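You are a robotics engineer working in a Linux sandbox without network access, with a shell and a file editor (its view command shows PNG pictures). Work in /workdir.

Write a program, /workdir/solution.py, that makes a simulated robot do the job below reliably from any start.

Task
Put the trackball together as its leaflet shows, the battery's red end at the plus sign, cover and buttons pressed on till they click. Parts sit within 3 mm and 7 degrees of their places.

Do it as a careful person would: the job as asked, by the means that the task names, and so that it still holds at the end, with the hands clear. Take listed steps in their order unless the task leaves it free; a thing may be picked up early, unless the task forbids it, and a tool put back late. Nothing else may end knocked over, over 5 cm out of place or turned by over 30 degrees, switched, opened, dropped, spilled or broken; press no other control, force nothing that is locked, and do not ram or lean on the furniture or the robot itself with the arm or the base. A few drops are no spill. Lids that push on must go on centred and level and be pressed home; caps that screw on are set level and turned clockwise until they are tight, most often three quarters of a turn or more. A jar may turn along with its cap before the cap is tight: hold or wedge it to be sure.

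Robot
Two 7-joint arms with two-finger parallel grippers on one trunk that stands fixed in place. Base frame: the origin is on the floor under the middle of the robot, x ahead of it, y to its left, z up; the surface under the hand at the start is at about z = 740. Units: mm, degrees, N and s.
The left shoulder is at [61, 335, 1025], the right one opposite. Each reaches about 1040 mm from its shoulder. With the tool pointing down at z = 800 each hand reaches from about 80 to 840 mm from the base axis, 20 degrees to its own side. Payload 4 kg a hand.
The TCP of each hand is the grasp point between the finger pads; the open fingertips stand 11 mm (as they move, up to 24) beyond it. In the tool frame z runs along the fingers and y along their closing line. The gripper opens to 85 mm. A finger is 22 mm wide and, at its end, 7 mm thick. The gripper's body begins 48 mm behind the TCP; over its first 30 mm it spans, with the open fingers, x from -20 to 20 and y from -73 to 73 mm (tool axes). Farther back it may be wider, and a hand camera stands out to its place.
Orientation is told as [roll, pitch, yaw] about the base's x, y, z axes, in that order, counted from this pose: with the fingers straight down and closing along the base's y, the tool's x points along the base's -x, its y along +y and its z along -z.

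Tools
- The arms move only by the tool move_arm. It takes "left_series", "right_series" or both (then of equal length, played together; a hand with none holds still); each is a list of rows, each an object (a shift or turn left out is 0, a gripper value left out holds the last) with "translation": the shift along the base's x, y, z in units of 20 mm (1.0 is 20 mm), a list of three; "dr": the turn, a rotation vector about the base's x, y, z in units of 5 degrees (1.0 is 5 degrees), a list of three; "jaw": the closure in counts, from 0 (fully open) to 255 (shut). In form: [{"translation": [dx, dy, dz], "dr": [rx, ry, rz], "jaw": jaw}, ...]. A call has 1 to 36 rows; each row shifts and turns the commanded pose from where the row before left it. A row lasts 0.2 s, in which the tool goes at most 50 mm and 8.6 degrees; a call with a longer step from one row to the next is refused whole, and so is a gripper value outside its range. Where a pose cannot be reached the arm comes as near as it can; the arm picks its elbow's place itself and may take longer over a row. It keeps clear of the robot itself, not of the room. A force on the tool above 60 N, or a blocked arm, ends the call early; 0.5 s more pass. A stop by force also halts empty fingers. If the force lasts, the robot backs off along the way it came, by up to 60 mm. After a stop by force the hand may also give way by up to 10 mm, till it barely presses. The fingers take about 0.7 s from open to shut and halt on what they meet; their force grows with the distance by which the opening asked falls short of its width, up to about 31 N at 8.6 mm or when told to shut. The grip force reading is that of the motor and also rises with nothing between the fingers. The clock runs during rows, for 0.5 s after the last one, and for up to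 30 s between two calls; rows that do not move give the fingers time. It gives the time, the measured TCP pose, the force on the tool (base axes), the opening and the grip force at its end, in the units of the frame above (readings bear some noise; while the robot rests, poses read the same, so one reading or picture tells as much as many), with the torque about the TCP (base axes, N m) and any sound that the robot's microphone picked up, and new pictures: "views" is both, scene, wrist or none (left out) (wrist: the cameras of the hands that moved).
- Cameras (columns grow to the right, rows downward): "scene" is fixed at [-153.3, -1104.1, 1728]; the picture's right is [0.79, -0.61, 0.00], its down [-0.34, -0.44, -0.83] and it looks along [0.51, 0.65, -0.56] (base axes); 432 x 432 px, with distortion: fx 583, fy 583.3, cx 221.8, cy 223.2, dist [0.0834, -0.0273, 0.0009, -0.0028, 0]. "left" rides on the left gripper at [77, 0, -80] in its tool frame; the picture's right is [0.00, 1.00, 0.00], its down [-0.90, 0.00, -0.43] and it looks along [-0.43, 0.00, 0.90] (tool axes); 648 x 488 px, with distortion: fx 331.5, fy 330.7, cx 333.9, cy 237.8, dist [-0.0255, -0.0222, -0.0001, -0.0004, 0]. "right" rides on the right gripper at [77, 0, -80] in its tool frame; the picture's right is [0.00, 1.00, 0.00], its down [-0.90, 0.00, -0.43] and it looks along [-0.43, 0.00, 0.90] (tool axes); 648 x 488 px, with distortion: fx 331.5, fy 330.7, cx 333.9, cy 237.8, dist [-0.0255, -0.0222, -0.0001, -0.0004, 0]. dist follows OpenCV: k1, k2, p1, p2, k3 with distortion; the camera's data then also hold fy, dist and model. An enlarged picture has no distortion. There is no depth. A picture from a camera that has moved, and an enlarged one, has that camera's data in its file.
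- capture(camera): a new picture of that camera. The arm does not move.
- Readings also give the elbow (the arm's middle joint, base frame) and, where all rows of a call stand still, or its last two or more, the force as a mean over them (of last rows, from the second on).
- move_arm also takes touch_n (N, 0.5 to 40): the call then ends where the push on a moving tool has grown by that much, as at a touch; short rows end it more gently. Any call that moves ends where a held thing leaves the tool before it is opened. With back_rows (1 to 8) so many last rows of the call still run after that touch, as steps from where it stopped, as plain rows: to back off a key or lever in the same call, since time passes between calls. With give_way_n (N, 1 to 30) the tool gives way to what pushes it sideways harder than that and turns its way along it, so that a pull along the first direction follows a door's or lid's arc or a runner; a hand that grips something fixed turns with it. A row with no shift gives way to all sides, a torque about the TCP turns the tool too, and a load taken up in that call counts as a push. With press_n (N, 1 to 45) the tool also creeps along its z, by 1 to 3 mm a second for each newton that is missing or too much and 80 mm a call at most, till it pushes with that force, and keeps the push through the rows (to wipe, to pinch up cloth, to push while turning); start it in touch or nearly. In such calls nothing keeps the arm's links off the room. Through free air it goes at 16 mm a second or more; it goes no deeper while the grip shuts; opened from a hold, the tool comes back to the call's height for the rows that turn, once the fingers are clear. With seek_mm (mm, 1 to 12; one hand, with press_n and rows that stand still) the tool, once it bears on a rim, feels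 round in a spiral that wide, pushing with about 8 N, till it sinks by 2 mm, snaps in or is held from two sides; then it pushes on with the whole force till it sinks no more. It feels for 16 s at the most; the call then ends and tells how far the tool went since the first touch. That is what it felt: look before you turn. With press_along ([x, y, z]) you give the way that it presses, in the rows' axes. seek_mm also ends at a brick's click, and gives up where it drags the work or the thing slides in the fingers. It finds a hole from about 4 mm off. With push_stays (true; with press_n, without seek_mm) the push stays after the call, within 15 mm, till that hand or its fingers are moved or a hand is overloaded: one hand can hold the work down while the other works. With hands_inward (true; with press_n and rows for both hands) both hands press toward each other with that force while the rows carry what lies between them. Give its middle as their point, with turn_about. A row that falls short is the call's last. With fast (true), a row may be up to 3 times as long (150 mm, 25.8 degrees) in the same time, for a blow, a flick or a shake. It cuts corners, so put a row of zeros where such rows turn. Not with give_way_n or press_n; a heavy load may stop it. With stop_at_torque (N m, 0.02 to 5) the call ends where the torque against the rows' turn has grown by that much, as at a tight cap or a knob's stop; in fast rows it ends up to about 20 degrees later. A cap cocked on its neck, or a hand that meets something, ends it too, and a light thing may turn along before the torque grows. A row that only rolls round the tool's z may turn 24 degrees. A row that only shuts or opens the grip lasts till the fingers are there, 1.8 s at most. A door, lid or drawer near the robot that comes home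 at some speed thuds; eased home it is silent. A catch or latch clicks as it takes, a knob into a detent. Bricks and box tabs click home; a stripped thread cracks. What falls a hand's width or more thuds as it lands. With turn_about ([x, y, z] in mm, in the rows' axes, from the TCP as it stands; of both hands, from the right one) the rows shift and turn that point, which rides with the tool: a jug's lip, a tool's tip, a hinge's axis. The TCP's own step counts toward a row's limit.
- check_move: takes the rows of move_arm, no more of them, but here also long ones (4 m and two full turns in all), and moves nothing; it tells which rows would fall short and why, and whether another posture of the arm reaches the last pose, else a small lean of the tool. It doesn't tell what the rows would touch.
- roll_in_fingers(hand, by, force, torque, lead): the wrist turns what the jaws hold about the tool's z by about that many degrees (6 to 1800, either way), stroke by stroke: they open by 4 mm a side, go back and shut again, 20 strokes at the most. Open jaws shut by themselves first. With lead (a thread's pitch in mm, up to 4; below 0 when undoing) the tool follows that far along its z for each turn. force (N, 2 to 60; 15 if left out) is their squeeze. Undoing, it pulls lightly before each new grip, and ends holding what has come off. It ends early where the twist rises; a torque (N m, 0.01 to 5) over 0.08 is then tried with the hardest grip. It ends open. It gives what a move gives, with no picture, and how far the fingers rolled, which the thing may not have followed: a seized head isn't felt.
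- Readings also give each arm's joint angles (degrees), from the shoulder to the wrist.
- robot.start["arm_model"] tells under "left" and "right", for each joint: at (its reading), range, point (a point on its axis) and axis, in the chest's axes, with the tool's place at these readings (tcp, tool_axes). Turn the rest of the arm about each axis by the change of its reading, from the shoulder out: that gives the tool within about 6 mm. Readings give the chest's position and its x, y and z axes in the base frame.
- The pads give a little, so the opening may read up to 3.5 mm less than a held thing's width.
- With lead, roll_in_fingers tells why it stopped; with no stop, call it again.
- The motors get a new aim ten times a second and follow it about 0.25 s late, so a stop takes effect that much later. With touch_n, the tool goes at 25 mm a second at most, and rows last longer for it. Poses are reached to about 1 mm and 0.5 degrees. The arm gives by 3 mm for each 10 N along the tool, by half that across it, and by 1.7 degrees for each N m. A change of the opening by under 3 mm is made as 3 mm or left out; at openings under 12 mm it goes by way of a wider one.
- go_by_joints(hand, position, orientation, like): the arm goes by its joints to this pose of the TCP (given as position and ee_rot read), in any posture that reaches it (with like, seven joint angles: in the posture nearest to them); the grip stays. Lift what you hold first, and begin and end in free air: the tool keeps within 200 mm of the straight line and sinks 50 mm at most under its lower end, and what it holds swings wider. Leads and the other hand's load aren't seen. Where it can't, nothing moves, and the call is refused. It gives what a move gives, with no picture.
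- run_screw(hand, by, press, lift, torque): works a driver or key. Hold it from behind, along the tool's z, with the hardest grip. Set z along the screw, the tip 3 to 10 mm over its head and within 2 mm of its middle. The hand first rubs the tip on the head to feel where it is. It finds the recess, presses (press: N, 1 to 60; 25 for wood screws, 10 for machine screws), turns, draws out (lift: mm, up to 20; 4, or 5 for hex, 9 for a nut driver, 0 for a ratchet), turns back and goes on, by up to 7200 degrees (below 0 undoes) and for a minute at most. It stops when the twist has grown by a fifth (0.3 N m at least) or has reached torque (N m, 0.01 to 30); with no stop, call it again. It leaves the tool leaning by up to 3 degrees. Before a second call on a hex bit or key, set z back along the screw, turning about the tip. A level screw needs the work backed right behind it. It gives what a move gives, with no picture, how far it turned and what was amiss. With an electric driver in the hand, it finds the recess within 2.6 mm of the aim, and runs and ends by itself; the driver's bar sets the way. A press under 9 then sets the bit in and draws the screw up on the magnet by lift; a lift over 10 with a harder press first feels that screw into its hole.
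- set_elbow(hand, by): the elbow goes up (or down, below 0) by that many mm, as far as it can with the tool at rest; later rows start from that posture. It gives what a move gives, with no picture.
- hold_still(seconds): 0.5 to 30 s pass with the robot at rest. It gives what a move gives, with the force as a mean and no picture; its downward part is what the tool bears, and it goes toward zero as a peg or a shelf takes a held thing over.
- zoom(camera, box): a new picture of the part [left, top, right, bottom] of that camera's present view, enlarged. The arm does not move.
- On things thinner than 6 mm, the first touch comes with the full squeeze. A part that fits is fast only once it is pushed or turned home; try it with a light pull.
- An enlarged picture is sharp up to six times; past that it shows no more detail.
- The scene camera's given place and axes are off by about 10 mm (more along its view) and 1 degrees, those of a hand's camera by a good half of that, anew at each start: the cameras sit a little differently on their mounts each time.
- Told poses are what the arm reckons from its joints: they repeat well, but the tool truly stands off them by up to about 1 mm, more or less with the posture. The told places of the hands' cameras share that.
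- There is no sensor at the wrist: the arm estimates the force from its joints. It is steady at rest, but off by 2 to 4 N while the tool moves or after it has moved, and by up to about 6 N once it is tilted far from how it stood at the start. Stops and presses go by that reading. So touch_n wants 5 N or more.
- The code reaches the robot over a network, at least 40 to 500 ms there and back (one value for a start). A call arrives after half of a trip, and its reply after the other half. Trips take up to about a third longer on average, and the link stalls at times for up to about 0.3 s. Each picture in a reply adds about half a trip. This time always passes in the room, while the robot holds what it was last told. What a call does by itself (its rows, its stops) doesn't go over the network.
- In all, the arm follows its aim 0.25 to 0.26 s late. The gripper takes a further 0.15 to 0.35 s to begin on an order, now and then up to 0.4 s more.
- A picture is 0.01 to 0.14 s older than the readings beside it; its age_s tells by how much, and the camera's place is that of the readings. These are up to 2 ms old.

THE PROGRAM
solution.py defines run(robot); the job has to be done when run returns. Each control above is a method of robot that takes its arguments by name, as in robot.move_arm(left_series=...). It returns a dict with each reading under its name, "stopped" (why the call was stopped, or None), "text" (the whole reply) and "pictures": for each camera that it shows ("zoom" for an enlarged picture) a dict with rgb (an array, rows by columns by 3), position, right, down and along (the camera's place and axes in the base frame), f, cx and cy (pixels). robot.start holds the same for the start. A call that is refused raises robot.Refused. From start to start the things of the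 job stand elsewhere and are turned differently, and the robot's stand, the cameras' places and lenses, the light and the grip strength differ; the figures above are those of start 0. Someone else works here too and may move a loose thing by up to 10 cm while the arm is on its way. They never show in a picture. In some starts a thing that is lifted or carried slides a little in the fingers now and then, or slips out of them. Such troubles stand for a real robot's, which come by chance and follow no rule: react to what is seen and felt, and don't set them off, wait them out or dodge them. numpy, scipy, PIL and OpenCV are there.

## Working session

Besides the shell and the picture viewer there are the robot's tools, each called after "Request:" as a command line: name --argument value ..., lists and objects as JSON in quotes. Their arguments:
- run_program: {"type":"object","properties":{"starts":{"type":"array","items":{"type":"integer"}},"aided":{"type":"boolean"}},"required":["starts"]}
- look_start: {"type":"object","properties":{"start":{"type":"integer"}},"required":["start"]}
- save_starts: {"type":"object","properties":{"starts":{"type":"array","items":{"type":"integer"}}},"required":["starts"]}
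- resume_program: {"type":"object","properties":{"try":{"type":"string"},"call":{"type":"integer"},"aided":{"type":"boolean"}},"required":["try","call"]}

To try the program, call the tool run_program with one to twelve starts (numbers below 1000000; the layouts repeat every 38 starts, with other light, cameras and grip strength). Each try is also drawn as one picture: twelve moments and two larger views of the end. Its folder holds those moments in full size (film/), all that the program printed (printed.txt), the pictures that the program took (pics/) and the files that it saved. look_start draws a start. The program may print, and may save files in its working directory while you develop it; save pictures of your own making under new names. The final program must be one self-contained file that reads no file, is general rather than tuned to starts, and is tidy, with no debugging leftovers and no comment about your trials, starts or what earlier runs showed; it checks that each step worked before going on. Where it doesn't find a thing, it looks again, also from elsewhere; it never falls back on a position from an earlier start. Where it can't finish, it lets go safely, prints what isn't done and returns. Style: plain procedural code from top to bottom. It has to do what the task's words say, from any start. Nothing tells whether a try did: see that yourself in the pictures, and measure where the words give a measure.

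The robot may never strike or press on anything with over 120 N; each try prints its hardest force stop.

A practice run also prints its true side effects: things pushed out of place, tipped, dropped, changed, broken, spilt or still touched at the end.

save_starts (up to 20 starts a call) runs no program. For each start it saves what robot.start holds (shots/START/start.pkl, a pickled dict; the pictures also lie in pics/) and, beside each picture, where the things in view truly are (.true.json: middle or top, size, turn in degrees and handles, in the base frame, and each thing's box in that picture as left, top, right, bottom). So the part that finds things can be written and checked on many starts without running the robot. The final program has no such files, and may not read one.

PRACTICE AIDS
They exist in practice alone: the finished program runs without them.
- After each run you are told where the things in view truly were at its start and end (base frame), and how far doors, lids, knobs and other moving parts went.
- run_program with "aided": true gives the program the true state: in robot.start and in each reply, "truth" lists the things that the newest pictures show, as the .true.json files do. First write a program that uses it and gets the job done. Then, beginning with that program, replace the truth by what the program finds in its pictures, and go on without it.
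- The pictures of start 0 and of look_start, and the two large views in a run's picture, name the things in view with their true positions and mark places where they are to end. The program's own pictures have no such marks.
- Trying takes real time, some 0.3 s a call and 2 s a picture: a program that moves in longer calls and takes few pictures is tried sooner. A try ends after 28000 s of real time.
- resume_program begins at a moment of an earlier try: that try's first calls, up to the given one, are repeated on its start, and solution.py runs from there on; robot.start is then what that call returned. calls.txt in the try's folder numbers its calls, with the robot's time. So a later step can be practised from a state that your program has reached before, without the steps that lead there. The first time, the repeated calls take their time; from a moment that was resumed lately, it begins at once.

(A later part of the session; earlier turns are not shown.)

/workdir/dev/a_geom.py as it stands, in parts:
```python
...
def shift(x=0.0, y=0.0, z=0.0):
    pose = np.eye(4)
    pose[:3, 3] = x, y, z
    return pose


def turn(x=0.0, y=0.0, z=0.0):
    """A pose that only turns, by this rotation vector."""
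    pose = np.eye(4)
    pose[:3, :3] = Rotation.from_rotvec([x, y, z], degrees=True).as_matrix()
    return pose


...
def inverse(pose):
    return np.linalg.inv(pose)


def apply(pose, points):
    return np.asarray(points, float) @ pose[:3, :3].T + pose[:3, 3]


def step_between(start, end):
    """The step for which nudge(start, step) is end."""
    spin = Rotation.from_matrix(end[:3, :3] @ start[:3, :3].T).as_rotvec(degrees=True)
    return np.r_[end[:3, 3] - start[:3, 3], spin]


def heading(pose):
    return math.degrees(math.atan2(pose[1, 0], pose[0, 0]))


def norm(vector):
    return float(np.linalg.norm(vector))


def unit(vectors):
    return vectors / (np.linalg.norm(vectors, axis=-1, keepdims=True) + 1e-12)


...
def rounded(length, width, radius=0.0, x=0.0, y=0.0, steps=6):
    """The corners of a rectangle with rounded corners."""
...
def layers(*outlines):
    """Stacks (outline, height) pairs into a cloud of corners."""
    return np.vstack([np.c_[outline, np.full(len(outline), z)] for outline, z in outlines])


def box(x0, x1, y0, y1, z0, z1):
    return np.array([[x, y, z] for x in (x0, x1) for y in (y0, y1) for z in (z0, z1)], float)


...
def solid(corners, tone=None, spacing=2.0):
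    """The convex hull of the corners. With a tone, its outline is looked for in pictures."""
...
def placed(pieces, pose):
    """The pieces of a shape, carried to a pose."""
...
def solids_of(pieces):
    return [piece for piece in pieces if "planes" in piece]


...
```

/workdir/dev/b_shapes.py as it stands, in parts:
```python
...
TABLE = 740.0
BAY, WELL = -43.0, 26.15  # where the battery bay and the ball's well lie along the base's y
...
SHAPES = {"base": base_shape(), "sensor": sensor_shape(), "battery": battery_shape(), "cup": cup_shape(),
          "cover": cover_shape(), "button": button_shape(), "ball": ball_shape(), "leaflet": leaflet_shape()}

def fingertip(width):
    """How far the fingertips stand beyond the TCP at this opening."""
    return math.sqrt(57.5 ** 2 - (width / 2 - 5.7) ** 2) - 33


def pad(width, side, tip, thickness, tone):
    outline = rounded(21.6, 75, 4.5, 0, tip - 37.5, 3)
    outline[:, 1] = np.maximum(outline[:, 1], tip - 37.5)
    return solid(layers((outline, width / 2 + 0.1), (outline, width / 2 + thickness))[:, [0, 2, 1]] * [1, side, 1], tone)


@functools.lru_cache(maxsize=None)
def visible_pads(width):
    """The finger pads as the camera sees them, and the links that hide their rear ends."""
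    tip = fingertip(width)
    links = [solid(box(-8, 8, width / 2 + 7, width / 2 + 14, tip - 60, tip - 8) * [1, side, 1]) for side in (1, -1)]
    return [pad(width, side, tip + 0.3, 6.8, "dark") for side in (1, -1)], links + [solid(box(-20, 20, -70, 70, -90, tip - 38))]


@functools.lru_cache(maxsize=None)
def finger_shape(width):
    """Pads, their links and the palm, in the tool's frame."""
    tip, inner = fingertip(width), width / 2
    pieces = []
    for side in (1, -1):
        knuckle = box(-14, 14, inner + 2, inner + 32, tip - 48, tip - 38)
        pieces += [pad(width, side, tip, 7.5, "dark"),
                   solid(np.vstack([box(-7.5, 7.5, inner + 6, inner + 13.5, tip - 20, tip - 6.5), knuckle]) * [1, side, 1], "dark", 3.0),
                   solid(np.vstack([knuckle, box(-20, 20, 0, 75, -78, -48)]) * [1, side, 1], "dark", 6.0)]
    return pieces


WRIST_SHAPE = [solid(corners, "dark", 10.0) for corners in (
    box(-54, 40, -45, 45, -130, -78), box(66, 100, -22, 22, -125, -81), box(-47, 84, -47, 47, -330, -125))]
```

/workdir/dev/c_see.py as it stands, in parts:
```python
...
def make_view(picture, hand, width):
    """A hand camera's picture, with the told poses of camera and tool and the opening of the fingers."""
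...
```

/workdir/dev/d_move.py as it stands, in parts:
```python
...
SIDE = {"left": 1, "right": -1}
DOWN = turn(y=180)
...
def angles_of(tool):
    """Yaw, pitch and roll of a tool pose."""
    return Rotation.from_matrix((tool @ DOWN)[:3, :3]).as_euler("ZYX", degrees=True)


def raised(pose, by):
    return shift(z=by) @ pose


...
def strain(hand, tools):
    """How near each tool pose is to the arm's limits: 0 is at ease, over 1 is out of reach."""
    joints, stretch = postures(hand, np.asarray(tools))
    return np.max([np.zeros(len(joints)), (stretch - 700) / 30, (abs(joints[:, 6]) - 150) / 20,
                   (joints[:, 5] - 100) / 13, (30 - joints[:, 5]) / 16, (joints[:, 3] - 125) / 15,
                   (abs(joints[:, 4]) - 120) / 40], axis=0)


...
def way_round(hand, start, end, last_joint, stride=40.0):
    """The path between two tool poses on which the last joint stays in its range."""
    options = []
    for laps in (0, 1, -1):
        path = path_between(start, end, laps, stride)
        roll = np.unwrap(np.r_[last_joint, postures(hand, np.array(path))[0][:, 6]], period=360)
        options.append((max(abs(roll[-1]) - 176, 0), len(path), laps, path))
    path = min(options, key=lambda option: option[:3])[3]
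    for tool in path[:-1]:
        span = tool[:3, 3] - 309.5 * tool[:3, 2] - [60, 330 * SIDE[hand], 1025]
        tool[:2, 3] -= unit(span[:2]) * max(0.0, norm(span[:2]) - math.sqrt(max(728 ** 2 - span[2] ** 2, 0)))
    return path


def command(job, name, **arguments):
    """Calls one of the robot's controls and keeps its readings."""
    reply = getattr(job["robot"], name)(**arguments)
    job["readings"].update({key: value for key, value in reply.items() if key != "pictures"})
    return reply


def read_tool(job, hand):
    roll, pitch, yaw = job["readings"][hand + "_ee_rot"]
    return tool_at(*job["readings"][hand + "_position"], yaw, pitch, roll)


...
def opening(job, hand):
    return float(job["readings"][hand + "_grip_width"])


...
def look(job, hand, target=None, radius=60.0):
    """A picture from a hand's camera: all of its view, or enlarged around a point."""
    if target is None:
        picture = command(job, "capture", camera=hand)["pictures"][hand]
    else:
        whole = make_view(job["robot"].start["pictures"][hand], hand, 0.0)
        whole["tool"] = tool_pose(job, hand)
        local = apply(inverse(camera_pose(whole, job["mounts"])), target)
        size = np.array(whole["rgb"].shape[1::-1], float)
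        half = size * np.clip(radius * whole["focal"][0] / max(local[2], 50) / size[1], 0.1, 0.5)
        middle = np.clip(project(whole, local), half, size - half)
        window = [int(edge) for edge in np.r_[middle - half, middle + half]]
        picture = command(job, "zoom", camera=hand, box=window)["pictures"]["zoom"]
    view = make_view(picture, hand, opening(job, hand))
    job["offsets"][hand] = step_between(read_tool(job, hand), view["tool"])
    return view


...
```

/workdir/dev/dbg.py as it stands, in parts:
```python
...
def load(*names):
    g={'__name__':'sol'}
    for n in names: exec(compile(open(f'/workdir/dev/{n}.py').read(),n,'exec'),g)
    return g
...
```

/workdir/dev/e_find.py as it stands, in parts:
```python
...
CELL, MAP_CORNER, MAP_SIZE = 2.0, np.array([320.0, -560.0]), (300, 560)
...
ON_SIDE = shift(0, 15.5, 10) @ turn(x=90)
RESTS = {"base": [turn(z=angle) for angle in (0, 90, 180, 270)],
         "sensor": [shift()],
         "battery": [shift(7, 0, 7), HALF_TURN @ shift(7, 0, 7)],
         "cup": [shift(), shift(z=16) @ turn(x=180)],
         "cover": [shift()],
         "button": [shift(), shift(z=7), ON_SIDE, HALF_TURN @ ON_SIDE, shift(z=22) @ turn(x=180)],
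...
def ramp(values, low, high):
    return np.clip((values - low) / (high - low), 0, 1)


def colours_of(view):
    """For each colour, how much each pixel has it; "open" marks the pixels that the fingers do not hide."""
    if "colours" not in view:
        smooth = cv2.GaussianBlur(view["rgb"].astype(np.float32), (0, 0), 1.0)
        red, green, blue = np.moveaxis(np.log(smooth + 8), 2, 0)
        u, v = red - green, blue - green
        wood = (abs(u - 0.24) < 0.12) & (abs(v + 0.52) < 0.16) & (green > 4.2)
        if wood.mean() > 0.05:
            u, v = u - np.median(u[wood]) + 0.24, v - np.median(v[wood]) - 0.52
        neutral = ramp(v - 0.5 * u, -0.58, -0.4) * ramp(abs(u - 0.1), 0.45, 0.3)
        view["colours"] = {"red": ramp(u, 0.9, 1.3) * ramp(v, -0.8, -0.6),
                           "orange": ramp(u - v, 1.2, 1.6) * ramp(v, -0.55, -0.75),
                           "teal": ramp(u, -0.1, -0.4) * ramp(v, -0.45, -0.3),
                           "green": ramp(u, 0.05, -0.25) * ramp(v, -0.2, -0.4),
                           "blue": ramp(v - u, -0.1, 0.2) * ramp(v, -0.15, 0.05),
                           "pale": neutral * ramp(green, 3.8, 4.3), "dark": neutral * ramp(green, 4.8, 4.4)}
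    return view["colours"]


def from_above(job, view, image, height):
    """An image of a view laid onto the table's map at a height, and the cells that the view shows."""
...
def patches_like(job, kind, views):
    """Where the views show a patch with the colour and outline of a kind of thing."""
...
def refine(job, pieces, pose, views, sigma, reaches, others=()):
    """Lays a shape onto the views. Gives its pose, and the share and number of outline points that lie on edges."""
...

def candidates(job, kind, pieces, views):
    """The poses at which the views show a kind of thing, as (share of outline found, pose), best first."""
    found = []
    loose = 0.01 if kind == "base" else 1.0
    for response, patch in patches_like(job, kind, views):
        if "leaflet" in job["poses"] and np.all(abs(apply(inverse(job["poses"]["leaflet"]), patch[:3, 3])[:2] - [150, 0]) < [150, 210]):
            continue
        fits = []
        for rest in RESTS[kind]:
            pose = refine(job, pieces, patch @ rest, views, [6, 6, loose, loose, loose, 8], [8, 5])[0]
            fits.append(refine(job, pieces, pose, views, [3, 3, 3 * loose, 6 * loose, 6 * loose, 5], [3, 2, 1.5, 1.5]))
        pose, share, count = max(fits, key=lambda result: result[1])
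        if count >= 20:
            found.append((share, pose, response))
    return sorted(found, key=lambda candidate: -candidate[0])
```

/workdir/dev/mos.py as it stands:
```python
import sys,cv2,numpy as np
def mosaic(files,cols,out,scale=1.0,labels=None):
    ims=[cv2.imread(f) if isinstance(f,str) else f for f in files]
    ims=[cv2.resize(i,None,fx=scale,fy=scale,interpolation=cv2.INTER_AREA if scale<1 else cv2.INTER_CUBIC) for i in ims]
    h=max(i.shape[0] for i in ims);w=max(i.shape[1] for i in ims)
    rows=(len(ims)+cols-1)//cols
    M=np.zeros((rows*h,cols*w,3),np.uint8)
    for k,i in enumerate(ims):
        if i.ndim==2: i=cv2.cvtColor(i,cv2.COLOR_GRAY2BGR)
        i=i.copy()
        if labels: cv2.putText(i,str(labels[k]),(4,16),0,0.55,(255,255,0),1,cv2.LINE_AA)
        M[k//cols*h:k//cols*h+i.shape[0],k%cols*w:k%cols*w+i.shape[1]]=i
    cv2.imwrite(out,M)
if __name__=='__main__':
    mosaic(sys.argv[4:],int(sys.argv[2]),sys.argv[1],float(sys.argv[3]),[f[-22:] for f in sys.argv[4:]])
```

```bash
cd /workdir/dev && python3 - <<'E'
p='b_shapes.py';s=open(p).read()
old=s[s.index("def pad(width"):s.index("WRIST_SHAPE")]
new='''@functools.lru_cache(maxsize=None)
def visible_pads(width):
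    """The finger pads as the camera sees them, and the links that hide their rear ends."""
    tip, inner = fingertip(width), width / 2
    outline = rounded(21.6, 75, 4.5, 0, tip - 37.2, 3)
    outline[:, 1] = np.maximum(outline[:, 1], tip - 37.2)
    pad = layers((outline, inner + 0.1), (outline, inner + 6.8))[:, [0, 2, 1]]
    links = [solid(box(-8, 8, inner + 7, inner + 14, tip - 60, tip - 8) * [1, side, 1]) for side in (1, -1)]
    return [solid(pad * [1, side, 1], "dark") for side in (1, -1)], links + [solid(box(-20, 20, -70, 70, -90, tip - 38))]


@functools.lru_cache(maxsize=None)
def finger_shape(width):
    """Pads, their links and the palm, in the tool's frame."""
    tip, inner = fingertip(width), width / 2
    knuckle = box(-14, 14, inner + 2, inner + 32, tip - 48, tip - 38)
    finger = [(box(-11, 11, inner, inner + 7.5, tip - 37.5, tip), 2.0),
              (np.vstack([box(-7.5, 7.5, inner + 6, inner + 13.5, tip - 20, tip - 6.5), knuckle]), 3.0),
              (np.vstack([knuckle, box(-20, 20, 0, 75, -78, -48)]), 8.0)]
    return [solid(corners * [1, side, 1], "dark", spacing) for corners, spacing in finger for side in (1, -1)]


'''
s=s.replace(old,new)
s=s.replace('''WRIST_SHAPE = [solid(corners, "dark", 10.0) for corners in (
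    box(-54, 40, -45, 45, -130, -78), box(66, 100, -22, 22, -125, -81), box(-47, 84, -47, 47, -330, -125))]
''','''@functools.lru_cache(maxsize=None)
def hand_shape(width):
    """The fingers, with the gripper's body, its camera and the wrist."""
    body = [box(-54, 40, -45, 45, -130, -78), box(66, 100, -22, 22, -125, -81), box(-47, 84, -47, 47, -330, -125)]
    return finger_shape(width) + [solid(corners, "dark", 15.0) for corners in body]
''')
s=s.replace('''

def fingertip(width):''','''CRADLE = [solid(box(-20, 20, -16, 16, -11, -3.6))]  # what a raised battery lies in, in the battery's frame

# Where each kind of part belongs in the base's frame, and in how many turns about its own z it is the same.
SEATS = {"sensor": [shift(0, WELL, 8)], "battery": [shift(0, BAY, 15)], "cup": [shift(0, WELL, 19)],
         "cover": [shift(0, BAY, 8)], "button": [shift(x, 22.3, 9) @ turn(z=90) for x in (48, -48)],
         "ball": [shift(0, WELL, 39)]}
SYMMETRY = {"sensor": 2, "battery": 1, "cup": 24, "cover": 2, "button": 2, "ball": 24}


def fingertip(width):''')
open(p,'w').write(s)

p='d_move.py';s=open(p).read()
s=s.replace('''    path = min(options, key=lambda option: option[:3])[3]
    for tool in path[:-1]:
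        span = tool[:3, 3] - 309.5 * tool[:3, 2] - [60, 330 * SIDE[hand], 1025]
        tool[:2, 3] -= unit(span[:2]) * max(0.0, norm(span[:2]) - math.sqrt(max(728 ** 2 - span[2] ** 2, 0)))
    return path
''','''    return min(options, key=lambda option: option[:3])[3]


def drawn_in(hand, tool):
    """The pose, drawn toward the shoulder as far as it lies out of reach."""
    span = tool[:3, 3] - 309.5 * tool[:3, 2] - [60, 330 * SIDE[hand], 1025]
    excess = max(0.0, norm(span[:2]) - math.sqrt(max(730 ** 2 - span[2] ** 2, 0)))
    return shift(*(-unit(span[:2]) * excess)) @ tool
''')
s=s.replace('''    view = make_view(picture, hand, opening(job, hand))
''','''    view = make_view(picture, hand, opening(job, hand))
    view["tool"][:3, 3] -= job["biases"][hand]
''')
s=s.replace('''    job["offsets"][hand] = step_between(read_tool(job, hand), view["tool"])
''','''    job["offsets"][hand] = step_between(read_tool(job, hand), view["tool"])
    note_view(job, view)
''')
s=s.replace('''    job["readings"].update({key: value for key, value in reply.items() if key != "pictures"})
''','''    job["readings"].update({key: value for key, value in reply.items() if key != "pictures"})
    note_reply(job, name, arguments, reply)
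''')
open(p,'w').write(s)

p='e_find.py';s=open(p).read()
old=s[s.index("def candidates("):]
new='''def candidates(job, kind, pieces, views):
    """The poses at which the views show a kind of thing, the most convincing first."""
    found = []
    loose = 0.01 if kind == "base" else 1.0
    for response, patch in patches_like(job, kind, views):
        if np.all(abs(apply(inverse(job["leaflet"]), patch[:3, 3])[:2] - [150, 0]) < [150, 210]):
            continue
        fits = []
        for rest in RESTS[kind]:
            pose = refine(job, pieces, patch @ rest, views, [6, 6, loose, loose, loose, 8], [8, 5])[0]
            fits.append(refine(job, pieces, pose, views, [3, 3, 3 * loose, 6 * loose, 6 * loose, 5], [3, 2, 1.5, 1.5]))
        pose, share, count = max(fits, key=lambda result: result[1])
        note("  candidate", kind, pose[:3, 3], share, count, response) if share > 0.5 else None
        if share > 0.55 and count >= 20:
            found.append((share * math.sqrt(response), pose))
    poses = []
    for _, pose in sorted(found, key=lambda candidate: -candidate[0]):
        if all(norm(middle_of(kind, pose) - middle_of(kind, other)) > 17 for other in poses):
            poses.append(pose)
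    return poses


def middle_of(kind, pose):
    return apply(pose, solids_of(SHAPES[kind])[0]["corners"].mean(axis=0))


def lowest(pieces, pose):
    return min(apply(pose, piece["corners"])[:, 2].min() for piece in solids_of(pieces))


def plain(kind, pose):
    """The pose without the turns that make no difference to a ball or a battery."""
    if kind == "ball":
        return shift(*pose[:3, 3])
    if kind == "battery":
        return shift(*pose[:3, 3]) @ turn(z=heading(pose)) @ turn(y=-math.degrees(math.asin(np.clip(pose[2, 0], -1, 1))))
    return pose


def settled(kind, pose, slack=3.0):
    """The pose set level, if it nearly is, and onto the table, if it is within the slack of it."""
    pose = plain(kind, pose)
    axis = max(np.vstack([pose[:3, :3].T, -pose[:3, :3].T]), key=lambda direction: direction[2])
    if axis[2] > math.cos(math.radians(3 * slack)):
        middle = middle_of(kind, pose)
        pose = shift(*middle) @ turn(*np.degrees(np.cross(axis, [0, 0, 1]))) @ shift(*-middle) @ pose
    height = lowest(SHAPES[kind], pose) - TABLE - (0.8 if kind == "ball" else 0.0)
    return raised(pose, -height) if height < slack else pose


def assembly(job):
    """The base with the parts that are fitted to it."""
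    return SHAPES["base"] + [piece for kind, pose in job["fitted"] for piece in placed(SHAPES[kind], pose)]


def surroundings(job, but=None):
    """The solids of all known things, but for one loose part."""
    pieces = placed(assembly(job), job["base"]) + placed(SHAPES["leaflet"], job["leaflet"])
    for part in job["loose"]:
        if part is not but:
            pieces += placed(SHAPES[part["kind"]], part["pose"])
        if part["kind"] == "battery" and 2 < part["pose"][2, 3] - TABLE - 7 < 6.5:
            pieces += placed(CRADLE, part["pose"])
    return solids_of(pieces)


def map_clutter(job, views):
    """For each cell of the table's map, how far it is from anything but bare wood and the known things."""
    bare = np.zeros(MAP_SIZE, np.uint8)
    for view in views:
        wood, shown = from_above(job, view, colours_of(view)["wood"], 0.0)
        bare |= shown & (wood > 0.5)
    bare = cv2.morphologyEx(bare, cv2.MORPH_OPEN, np.ones((3, 3)))
    for pieces, pose in [(SHAPES["base"], job["base"])] + [(SHAPES[part["kind"]], part["pose"]) for part in job["loose"]]:
        corners = np.vstack([apply(pose, piece["corners"]) for piece in solids_of(pieces)])
        outline = cv2.convexHull(((corners[:, :2] - MAP_CORNER) / CELL)[:, ::-1].round().astype(np.int32))
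        cv2.polylines(cv2.fillConvexPoly(bare, outline, 1), [outline], True, 1, 5)
    bare = cv2.morphologyEx(bare, cv2.MORPH_CLOSE, np.ones((4, 4)))
    return cv2.distanceTransform(bare, cv2.DIST_L2, 5) * CELL


def room_at(job, points):
    cells = np.clip(((points[:, :2] - MAP_CORNER) / CELL).round().astype(int), 0, np.array(MAP_SIZE) - 1)
    return job["room"][cells[:, 0], cells[:, 1]]


'''
s=s.replace(old,new)
s=s.replace('''"dark": neutral * ramp(green, 4.8, 4.4)}''','''"dark": neutral * ramp(green, 4.8, 4.4),
                           "wood": ramp(np.hypot(u - 0.24, 0.7 * (v + 0.5)), 0.15, 0.07)}''')
s=s.replace('''"""For each colour, how much each pixel has it; "open" marks the pixels that the fingers do not hide."""''','''"""For each colour, how much each pixel has it. The table's wood sets the white balance."""''')
open(p,'w').write(s)
E
cat > f_plan.py <<'E'
# ---------------------------------------------------------------------------
# Choosing how to take a part
# ---------------------------------------------------------------------------

# Where a part can be pinched: the point between the pads, the turn of their closing line from the part's y,
# the width, how far the tips may reach past the point (best first), and the cost of choosing this pinch.
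PINCHES = {"sensor": [((0, 0, 7), 0, 24, (3.0, 2.0), 0)],
           "battery": [((x, 0, 0), angle, 14, (4.0, 3.0, 2.3, 1.6), abs(x) / 20) for x in (0, 5, -5) for angle in (0, 180)],
           "cup": [((0, 0, 9), 0, 52, (5.0, 3.0), 0)],
           "cover": [((x, 0, 20), 0, 38, (9.0, 5.0), abs(x) / 12) for x in (0, 14, -14)] + [((0, 0, 20), 90, 78, (9.0, 5.0), 2)],
           "button": [((0, 0, 15.5), 90, 52, (5.0, 3.0), 0)] + [((x, 0, 15.5), 0, 20, (5.0, 3.0), 0.3 + abs(x) / 15) for x in (0, 12, -12)],
           "ball": [((0, 0, 0), 0, 44, (6.0,), 0)]}
MAY_FALL = {"sensor": 6.0, "ball": 4.0}  # how far above its seat a part may be let go
HOVER = 46.0


@functools.lru_cache(maxsize=None)
def grips_of(kind):
    """All grips of a kind of part: the tool's poses in the part's frame, their widths and their costs."""
    leans = [0, 5, 10, 15, 20, *range(27, 180, 7)] if kind != "ball" else [0, 5, 10, 15, 20, 27, 34]
    grips = [(shift(*point) @ turn(z=angle) @ turn(y=lean) @ DOWN @ shift(aside, 0, bite - fingertip(width)), width,
              cost + 0.25 * (bites[0] - bite) * 4 / bites[0] + (aside / 8) ** 2)
             for point, angle, width, bites, cost in PINCHES[kind] for lean in {*leans, *(-lean for lean in leans)}
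             for aside in (0, 3, -3, 6, -6) for bite in bites]
    return tuple(np.array(column) for column in zip(*grips))


def same_poses(kind, poses):
    return np.array([pose @ turn(z=360 * k / SYMMETRY[kind]) for pose in poses for k in range(SYMMETRY[kind])])


def depth_outside(points, piece, reach):
    """Roughly the least distance of the points from a solid, or the reach if it is more."""
    low, high = piece["corners"].min(axis=0) - reach, piece["corners"].max(axis=0) + reach
    near = points[np.all((points > low) & (points < high), axis=1)]
    return (near @ piece["planes"][:, :3].T + piece["planes"][:, 3]).max(axis=1).min(initial=reach)


def cloud_of(pieces):
    return np.vstack([np.vstack([piece["edges"][:, :3], piece["corners"]]) for piece in solids_of(pieces)])


def clearance(pieces, tool, solids, reach=8.0):
    """The gap between a shape that rides on the tool and the solids around it."""
    points = apply(tool, cloud_of(pieces))
    low, high = points.min(axis=0) - reach, points.max(axis=0) + reach
    near = [piece for piece in solids if np.all(piece["corners"].max(axis=0) > low) and np.all(piece["corners"].min(axis=0) < high)]
    corners = apply(inverse(tool), np.vstack([np.zeros((0, 3))] + [piece["corners"] for piece in near]))
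    return min([depth_outside(points, piece, reach) for piece in near]
               + [depth_outside(corners, piece, reach) for piece in solids_of(pieces)])


def stance_costs(hand, tools, widths):
    """How awkward each tool pose is for an arm; endless where it is out of reach or too near the table."""
    flat = tools.reshape(-1, 4, 4)
    costs = np.full(len(flat), np.inf)
    widths = np.broadcast_to(widths, tools.shape[:-2]).ravel()
    for width in np.unique(widths):
        rows = np.flatnonzero((widths == width) & (flat[:, 2, 2] < -0.45))
        corners = np.vstack([piece["corners"] for piece in hand_shape(width)])
        heights = flat[rows, 2, :3] @ corners.T + flat[rows, 2, 3:] - TABLE
        low = (heights - np.where(corners[:, 2] < -40, 6.0, 0.0)).min(axis=1)
        effort = np.maximum(strain(hand, flat[rows]), strain(hand, raised(flat[rows], HOVER)))
        lean = np.degrees(np.arccos(np.minimum(-flat[rows, 2, 2], 1)))
        cost = 1.2 * effort ** 2 + (lean / 22) ** 2 + 0.4 * np.maximum(3 - low, 0) ** 2
        costs[rows] = np.where((effort < 1) & (low > 1.5), cost, np.inf)
    return costs.reshape(tools.shape[:-2])


def crowding(job, tool, width, solids):
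    """The cost of the fingers' nearness to other things at a tool pose; endless where they would touch."""
    gap = min(clearance(hand_shape(min(width + 5, 85)), tool, solids, 5.0), clearance(finger_shape(width)[:2], tool, solids, 5.0))
    if gap < 0.3:
        return np.inf
    points = apply(tool, cloud_of(finger_shape(min(width + 8, 85))))
    points = points[points[:, 2] < TABLE + 38]
    return 2.5 * ((5 - gap) / 5) ** 2 + 5 * np.sum(room_at(job, points) < 2) / max(len(points), 50)


def best_stance(job, tools, costs, width, solids):
    """The cheapest of the tool poses, as (cost, index)."""
    best = (np.inf, 0)
    for k in np.argsort(costs):
        if costs[k] >= best[0]:
            break
        best = min(best, (costs[k] + crowding(job, tools[k], width, solids), k))
    return best


def plan_move(job, part, goals, fall=0.0):
    """The best hand and grip to bring a loose part to one of the goals, or None."""
    kind = part["kind"]
    grips, widths, grip_costs = grips_of(kind)
    starts, ends = same_poses(kind, [part["pose"]]), same_poses(kind, goals)
    picks, places = starts[None] @ grips[:, None], raised(ends, fall)[None] @ grips[:, None]
    solids = surroundings(job, part)
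    options = []
    for hand in SIDE:
        pick_costs, place_costs = stance_costs(hand, picks, widths[:, None]), stance_costs(hand, places, widths[:, None])
        for failed_hand, failed in job["failed grips"]:
            alike = (np.linalg.norm(picks[..., :3, 3] - failed[:3, 3], axis=-1) < 8) & (abs(picks[..., :3, 1] @ failed[:3, 1]) > 0.95)
            pick_costs += alike * (1.0 + (hand == failed_hand) + (picks[..., :3, 0] @ failed[:3, 0] > 0.99))
        least = grip_costs + pick_costs.min(axis=1) + place_costs.min(axis=1)
        options += [(least[g], hand, g, pick_costs[g], place_costs[g]) for g in np.flatnonzero(np.isfinite(least))]
    best = None
    for tried, (least, hand, g, pick_costs, place_costs) in enumerate(sorted(options, key=lambda option: option[0])):
        if best and (least > best["cost"] or tried > 400):
            break
        pick_cost, start = best_stance(job, picks[g], pick_costs, widths[g], solids)
        if pick_cost < np.inf:
            place_cost, end = best_stance(job, places[g], place_costs, widths[g], solids)
            cost = grip_costs[g] + pick_cost + place_cost
            if cost < (best["cost"] if best else np.inf):
                best = {"cost": cost, "part": part, "hand": hand, "grip": grips[g], "width": widths[g],
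                        "start": starts[start], "goal": ends[end]}
    return best


def free_spots(job, part, count):
    """Places on the table where a part can be set down and taken again, handiest first."""
    spots = np.array([[x, y, TABLE] for x in range(400, 720, 10) for y in range(-320, 330, 10)], float)
    room = room_at(job, spots)
    for piece in surroundings(job, part):
        outline = cv2.convexHull(piece["corners"][:, :2].astype(np.float32))
        room = np.minimum(room, [-cv2.pointPolygonTest(outline, spot[:2], True) for spot in spots])
    need = np.linalg.norm(cloud_of(SHAPES[part["kind"]])[:, :2], axis=1).max() + 8
    stretch = np.hypot(spots[:, 0] - 60, abs(spots[:, 1]) + 330)
    merit = np.minimum(room, need + 25) - 0.4 * np.maximum(stretch - 690, 0)
    chosen = []
    for k in np.argsort(-merit):
        if room[k] > need and len(chosen) < count and all(norm(spots[k] - other) > 60 for other in chosen):
            chosen.append(spots[k])
    return chosen


def plan_detour(job, part, goals):
    """A move to a free spot from which the part can be brought to one of the goals, or None."""
    kind, best = part["kind"], None
    for spot in free_spots(job, part, 4):
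        for rest in WAYSIDE_RESTS[kind]:
            for angle in range(0, 360, 45):
                pose = shift(*spot) @ turn(z=angle) @ rest
                first = plan_move(job, part, [pose])
                there = dict(part, pose=pose)
                second = first and plan_move(dict(job, loose=[there if other is part else other for other in job["loose"]]),
                                             there, goals, MAY_FALL.get(kind, 0.0))
                if second and (not best or first["cost"] + second["cost"] < best["cost"]):
                    best = dict(first, cost=first["cost"] + second["cost"], detour=True)
        if best:
            break
    return best


WAYSIDE_RESTS = {"sensor": [shift()], "battery": [shift(z=7)], "cup": [shift()], "cover": [shift()],
                 "button": [shift(), ON_SIDE], "ball": [shift(z=22)]}


E
cat > t9.py <<'E'
from dbg import *
import time
G=load('a_geom','b_shapes','c_see','d_move','e_find','f_plan');globals().update({k:v for k,v in G.items() if k[0]!='_'})
KIND={'trackball base':'base','sensor board':'sensor','blue battery':'battery','bearing cup':'cup','palm cover':'cover','click button':'button','trackball ball':'ball'}
def layout(s):
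    th={}
    for c in ['scene','left','right']:
        for o in json.load(open(f'/workdir/shots/{s}/pics/000_{c}.true.json'))['things']: th[(o['name'],tuple(o['centre']))]=o
    job={'loose':[],'fitted':[],'failed grips':[],'room':np.full(MAP_SIZE,99.),'leaflet':None}
    for o in th.values():
        k=KIND.get(o['name'])
        if o['name']=='trackball leaflet': job['leaflet']=shift(o['centre'][0]-96,o['centre'][1],740)
        if not k: continue
        P=shift(*o['centre'][:2],o['centre'][2] if k in('ball','battery') else o['foot_top_z'][0])@turn(z=o['yaw']+(90 if k=='button' else 0))
        if k=='button' and o['tilt']>80: P=shift(*o['centre'][:2],750)@turn(z={567:-59,601:-28.5}[o['centre'][0]] if s==10 else 7)@turn(x=90)@shift(z=-11)
        if k=='base': job['base']=P
        else: job['loose'].append({'kind':k,'pose':plain(k,P)})
    if job['leaflet'] is None: job['leaflet']=shift(max(job['base'][0,3]+85,max(p['pose'][0,3] for p in job['loose'])+24),job['base'][1,3],740)
    return job
if __name__=='__main__':
  for s in map(int,sys.argv[1:]) if sys.argv[1:] else range(38):
    job=layout(s);out=[];t0=time.time()
    for k in ['sensor','battery','cup','cover','button','button','ball']:
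        seats=[S for S in SEATS[k] if not any(f==k and norm(S[:3,3]-p[:3,3])<9 for f,p in job['fitted'])]
        parts=[p for p in job['loose'] if p['kind']==k]
        if not parts: out.append(k[:3]+' ?');continue
        goals=[job['base']@S for S in seats]
        pl=[x for x in (plan_move(job,p,goals,MAY_FALL.get(k,0)) for p in parts) if x];tag=''
        if not pl: pl=[x for x in (plan_detour(job,p,goals) for p in parts) if x];tag='D'
        if not pl: out.append(k[:3]+' NONE');part=parts[0];rel=seats[0]
        else:
            b=min(pl,key=lambda x:x['cost']);part=b['part'];rel=inverse(job['base'])@b['goal'] if not tag else seats[0]
            out.append('%s%s %s w%d %.0f/%.0f c%.1f'%(k[:3],tag,b['hand'][0],b['width'],angles_of(b['start']@b['grip'])[1],angles_of(b['goal']@b['grip'])[1],b['cost']))
        job['loose']=[p for p in job['loose'] if p is not part];job['fitted'].append((k,rel))
    print(s,'|'.join(out),round(time.time()-t0,1),flush=True)
E
timeout 550 python3 t9.py
```

```text
0 sen r w24 10/10 c2.0|bat NONE|cup r w52 5/5 c0.5|cov r w38 -0/-0 c0.5|but r w52 -0/-0 c0.1|but r w52 5/5 c0.1|bal r w44 0/-0 c0.8 10.3
1 sen l w24 10/10 c2.0|bat l w14 -0/-0 c1.5|cup l w52 0/-0 c0.0|cov l w38 -0/-0 c0.5|but r w52 -0/-0 c0.1|but r w52 -0/-0 c0.1|bal r w44 0/-0 c0.8 1.4
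2 sen l w24 10/10 c2.0|bat l w14 -0/-0 c1.5|cup l w52 -0/-0 c0.0|cov l w38 -0/-0 c0.5|but r w52 -0/-0 c0.1|but r w52 -0/-0 c0.1|bal r w44 0/-0 c0.8 1.7
3 sen l w24 10/10 c2.0|bat l w14 -0/-0 c0.4|cup l w52 -0/-0 c0.0|cov l w38 -0/-0 c0.5|but r w52 -0/-0 c0.1|but r w52 -0/-0 c0.1|bal r w44 0/-0 c0.8 1.1
4 sen l w24 10/10 c2.0|bat l w14 -0/-0 c0.5|cup l w52 0/-0 c0.0|cov l w38 -0/-0 c0.5|but l w52 -0/-0 c0.1|but l w52 -0/-0 c0.1|bal r w44 -0/-0 c0.8 1.2
5 sen l w24 10/10 c2.0|bat l w14 -0/-0 c0.4|cup l w52 -0/-0 c0.0|cov l w38 -0/-0 c0.5|but l w52 -0/-0 c0.1|but l w52 -0/-0 c0.1|bal r w44 0/-0 c0.8 1.3
6 sen l w24 -10/-10 c2.0|bat l w14 0/-0 c0.4|cup l w52 -0/-0 c0.0|cov l w38 -0/-0 c0.5|but l w52 -0/0 c0.1|but l w52 -0/0 c0.1|bal l w44 -0/-0 c1.0 1.1
7 sen l w24 10/10 c2.0|bat l w14 -0/-0 c0.4|cup l w52 0/-0 c0.1|cov r w38 -0/-0 c0.5|but r w52 -0/-0 c0.1|but r w52 -0/-0 c0.1|bal r w44 0/-0 c0.8 1.0
8 sen l w24 10/10 c2.0|bat l w14 0/-0 c0.4|cup l w52 -0/-0 c0.0|cov l w38 -0/-0 c0.5|but l w52 0/-0 c0.1|but r w52 -0/-0 c0.1|bal r w44 -0/-0 c0.8 1.0
9 sen l w24 10/10 c2.0|bat l w14 -0/-0 c1.5|cup l w52 -0/-0 c0.0|cov r w38 -0/-0 c0.5|but l w52 -0/-0 c0.1|but r w52 0/-0 c0.1|bal r w44 -0/-0 c1.4 1.2
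10 sen l w24 -10/-10 c2.0|bat l w14 -0/-0 c0.4|cup l w52 -0/-0 c0.0|cov l w38 -0/-0 c0.5|but l w52 -42/48 c9.2|but r w52 42/-48 c9.2|bal r w44 5/5 c1.8 1.5
11 sen l w24 10/10 c2.1|bat l w14 -0/-0 c0.4|cup l w52 5/5 c0.1|cov l w38 -0/-0 c0.5|but r w52 5/5 c0.1|but l w52 -15/-15 c1.2|bal r w44 5/5 c1.8 0.8
12 sen l w24 10/10 c2.0|bat NONE|cup l w52 -0/-0 c0.0|cov l w38 -0/-0 c0.5|but r w52 -0/0 c0.1|but r w52 -0/0 c0.1|bal r w44 0/-0 c0.8 21.0
13 sen l w24 10/10 c2.0|bat l w14 -5/-5 c0.8|cup l w52 -0/-0 c0.0|cov r w38 5/5 c0.6|but l w52 0/-0 c0.1|but l w52 10/10 c0.6|bal r w44 10/10 c2.4 0.8
14 sen l w24 10/10 c2.0|bat l w14 -0/-0 c1.5|cup l w52 5/5 c0.1|cov l w38 -0/-0 c0.5|but r w52 -0/-0 c0.1|but l w52 15/15 c1.0|bal r w44 10/10 c2.5 1.6
15 sen l w24 -10/-10 c2.0|bat l w14 -0/-0 c0.4|cup l w52 -0/-0 c0.0|cov l w38 -0/-0 c0.5|but r w52 -0/-0 c0.1|but r w52 20/20 c4.4|bal r w44 0/-0 c0.8 3.6
16 sen l w24 -10/-10 c2.0|bat l w14 0/-0 c0.4|cup l w52 -0/-0 c0.0|cov r w38 -0/-0 c0.5|but r w52 -0/-0 c0.1|but r w52 -0/-0 c0.1|bal r w44 0/-0 c0.8 1.0
17 sen r w24 10/10 c2.0|bat l w14 -0/-0 c0.4|cup l w52 -0/-0 c0.0|cov r w38 -0/-0 c0.5|but r w52 -0/-0 c0.1|but r w52 -5/-5 c0.2|bal r w44 -0/-0 c0.8 1.0
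18 sen l w24 10/10 c2.0|bat l w14 -0/-0 c0.4|cup l w52 0/-0 c0.0|cov l w38 5/5 c0.9|but l w52 -0/-0 c0.1|but l w52 -0/-0 c0.1|bal r w44 0/-0 c0.8 1.4
19 sen l w24 10/10 c2.0|bat l w14 -0/-0 c0.4|cup l w52 -0/-0 c0.0|cov r w38 -0/-0 c0.5|but l w52 -0/-0 c0.1|but r w52 -0/-0 c0.1|bal r w44 0/-0 c0.8 1.6
20 sen r w24 10/10 c2.0|bat l w14 -0/-0 c1.5|cup l w52 -0/-0 c0.0|cov l w38 -0/-0 c0.5|but r w52 -0/-0 c0.1|but l w52 -0/-0 c0.1|bal r w44 0/-0 c0.8 1.4
21 sen r w24 10/10 c2.0|bat l w14 -0/-0 c1.5|cup r w52 0/-0 c0.0|cov r w38 -0/-0 c0.5|but r w52 -0/-0 c0.1|but r w52 -0/-0 c0.1|bal r w44 0/-0 c0.8 1.3
22 sen l w24 10/10 c2.0|bat l w14 -0/-0 c0.5|cup l w52 -0/-0 c0.0|cov l w38 -0/-0 c0.5|but l w52 -0/-0 c0.1|but l w52 -28/62 c10.9|bal l w44 -0/-0 c1.2 1.1
23 sen l w24 10/10 c2.0|bat l w14 -0/-0 c0.4|cup l w52 0/-0 c0.0|cov l w38 -5/-5 c1.2|but r w52 -0/-0 c0.1|but r w52 -0/-0 c0.1|bal r w44 0/-0 c0.8 1.9
24 sen l w24 10/10 c2.0|bat l w14 10/10 c1.4|cup l w52 -0/-0 c0.0|cov r w38 -0/-0 c0.5|but r w52 -0/-0 c0.1|but r w52 0/-0 c0.1|bal r w44 0/-0 c0.8 1.0
25 sen l w24 10/10 c2.1|bat l w14 -0/-0 c1.5|cup l w52 5/5 c0.1|cov l w38 -0/-0 c0.5|but l w52 5/5 c0.1|but r w52 10/10 c0.8|bal l w44 10/10 c2.8 1.5
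26 sen l w24 10/10 c2.0|bat l w14 -0/-0 c1.5|cup l w52 0/-0 c0.0|cov l w38 -0/-0 c0.5|but l w52 5/5 c0.1|but l w52 15/15 c1.5|bal l w44 5/5 c1.9 2.2
27 sen l w24 -10/-10 c2.0|bat l w14 -0/-0 c1.5|cup l w52 -0/-0 c0.0|cov l w38 -0/-0 c0.5|but l w52 -0/-0 c0.1|but l w52 -0/-0 c0.1|bal l w44 -0/-0 c0.8 1.4
28 sen l w24 -10/-10 c2.0|bat l w14 -0/-0 c0.4|cup l w52 -0/-0 c0.0|cov l w38 -0/-0 c0.5|but l w52 -0/-0 c0.1|but l w52 5/5 c0.1|bal r w44 0/-0 c0.8 1.4
29 sen l w24 -10/-10 c2.1|bat r w14 0/-0 c0.4|cup l w52 -0/-0 c0.0|cov r w38 -0/-0 c0.5|but r w52 -0/-0 c0.1|but r w52 -0/-0 c0.1|bal r w44 0/-0 c0.8 1.7
30 sen l w24 -10/-10 c2.0|bat l w14 -10/-10 c2.2|cup l w52 -0/-0 c0.0|cov l w38 -0/-0 c0.5|but l w52 -0/-0 c0.1|but l w52 -0/-0 c0.1|bal r w44 0/-0 c0.8 1.3
31 sen l w24 15/15 c3.3|bat l w14 -0/-0 c1.5|cup l w52 -0/-0 c0.0|cov l w38 -0/-0 c0.5|but l w52 -0/-0 c0.1|but l w52 -0/-0 c0.1|bal l w44 -0/-0 c0.8 1.7
32 sen r w24 10/10 c2.0|bat l w14 -15/-15 c3.5|cup r w52 -0/-0 c0.1|cov r w38 -0/-0 c0.5|but r w52 -0/-0 c0.1|but r w52 5/5 c0.4|bal r w44 0/-0 c0.9 1.0
33 sen l w24 10/10 c2.3|bat l w14 -0/-0 c0.4|cup l w52 5/5 c0.2|cov l w38 -0/-0 c0.5|but l w52 5/5 c0.1|but r w52 15/15 c1.2|bal r w44 10/10 c3.0 1.0
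34 sen r w24 10/10 c2.0|bat l w14 -0/-0 c1.5|cup l w52 -0/-0 c0.0|cov l w38 -0/-0 c0.5|but l w52 -0/-0 c0.1|but r w52 -0/-0 c0.1|bal r w44 0/-0 c0.8 1.7
35 sen l w24 -10/-10 c2.0|bat l w14 -0/-0 c0.4|cup l w52 -0/-0 c0.0|cov l w38 0/-0 c0.5|but l w52 -0/-0 c0.1|but l w52 -0/-0 c0.1|bal l w44 -0/-0 c0.8 1.1
36 sen l w24 10/10 c2.0|bat l w14 -0/-0 c0.4|cup l w52 5/5 c0.1|cov l w38 -0/-0 c0.5|but l w52 -0/-0 c0.1|but l w52 10/10 c0.7|bal l w44 10/10 c3.0 0.9
37 sen l w24 10/10 c2.0|bat l w14 -0/-0 c0.4|cup l w52 -0/-0 c0.0|cov l w38 0/-0 c0.5|but r w52 -0/-0 c0.1|but r w52 5/5 c0.4|bal r w44 -0/-0 c1.2 0.8
```

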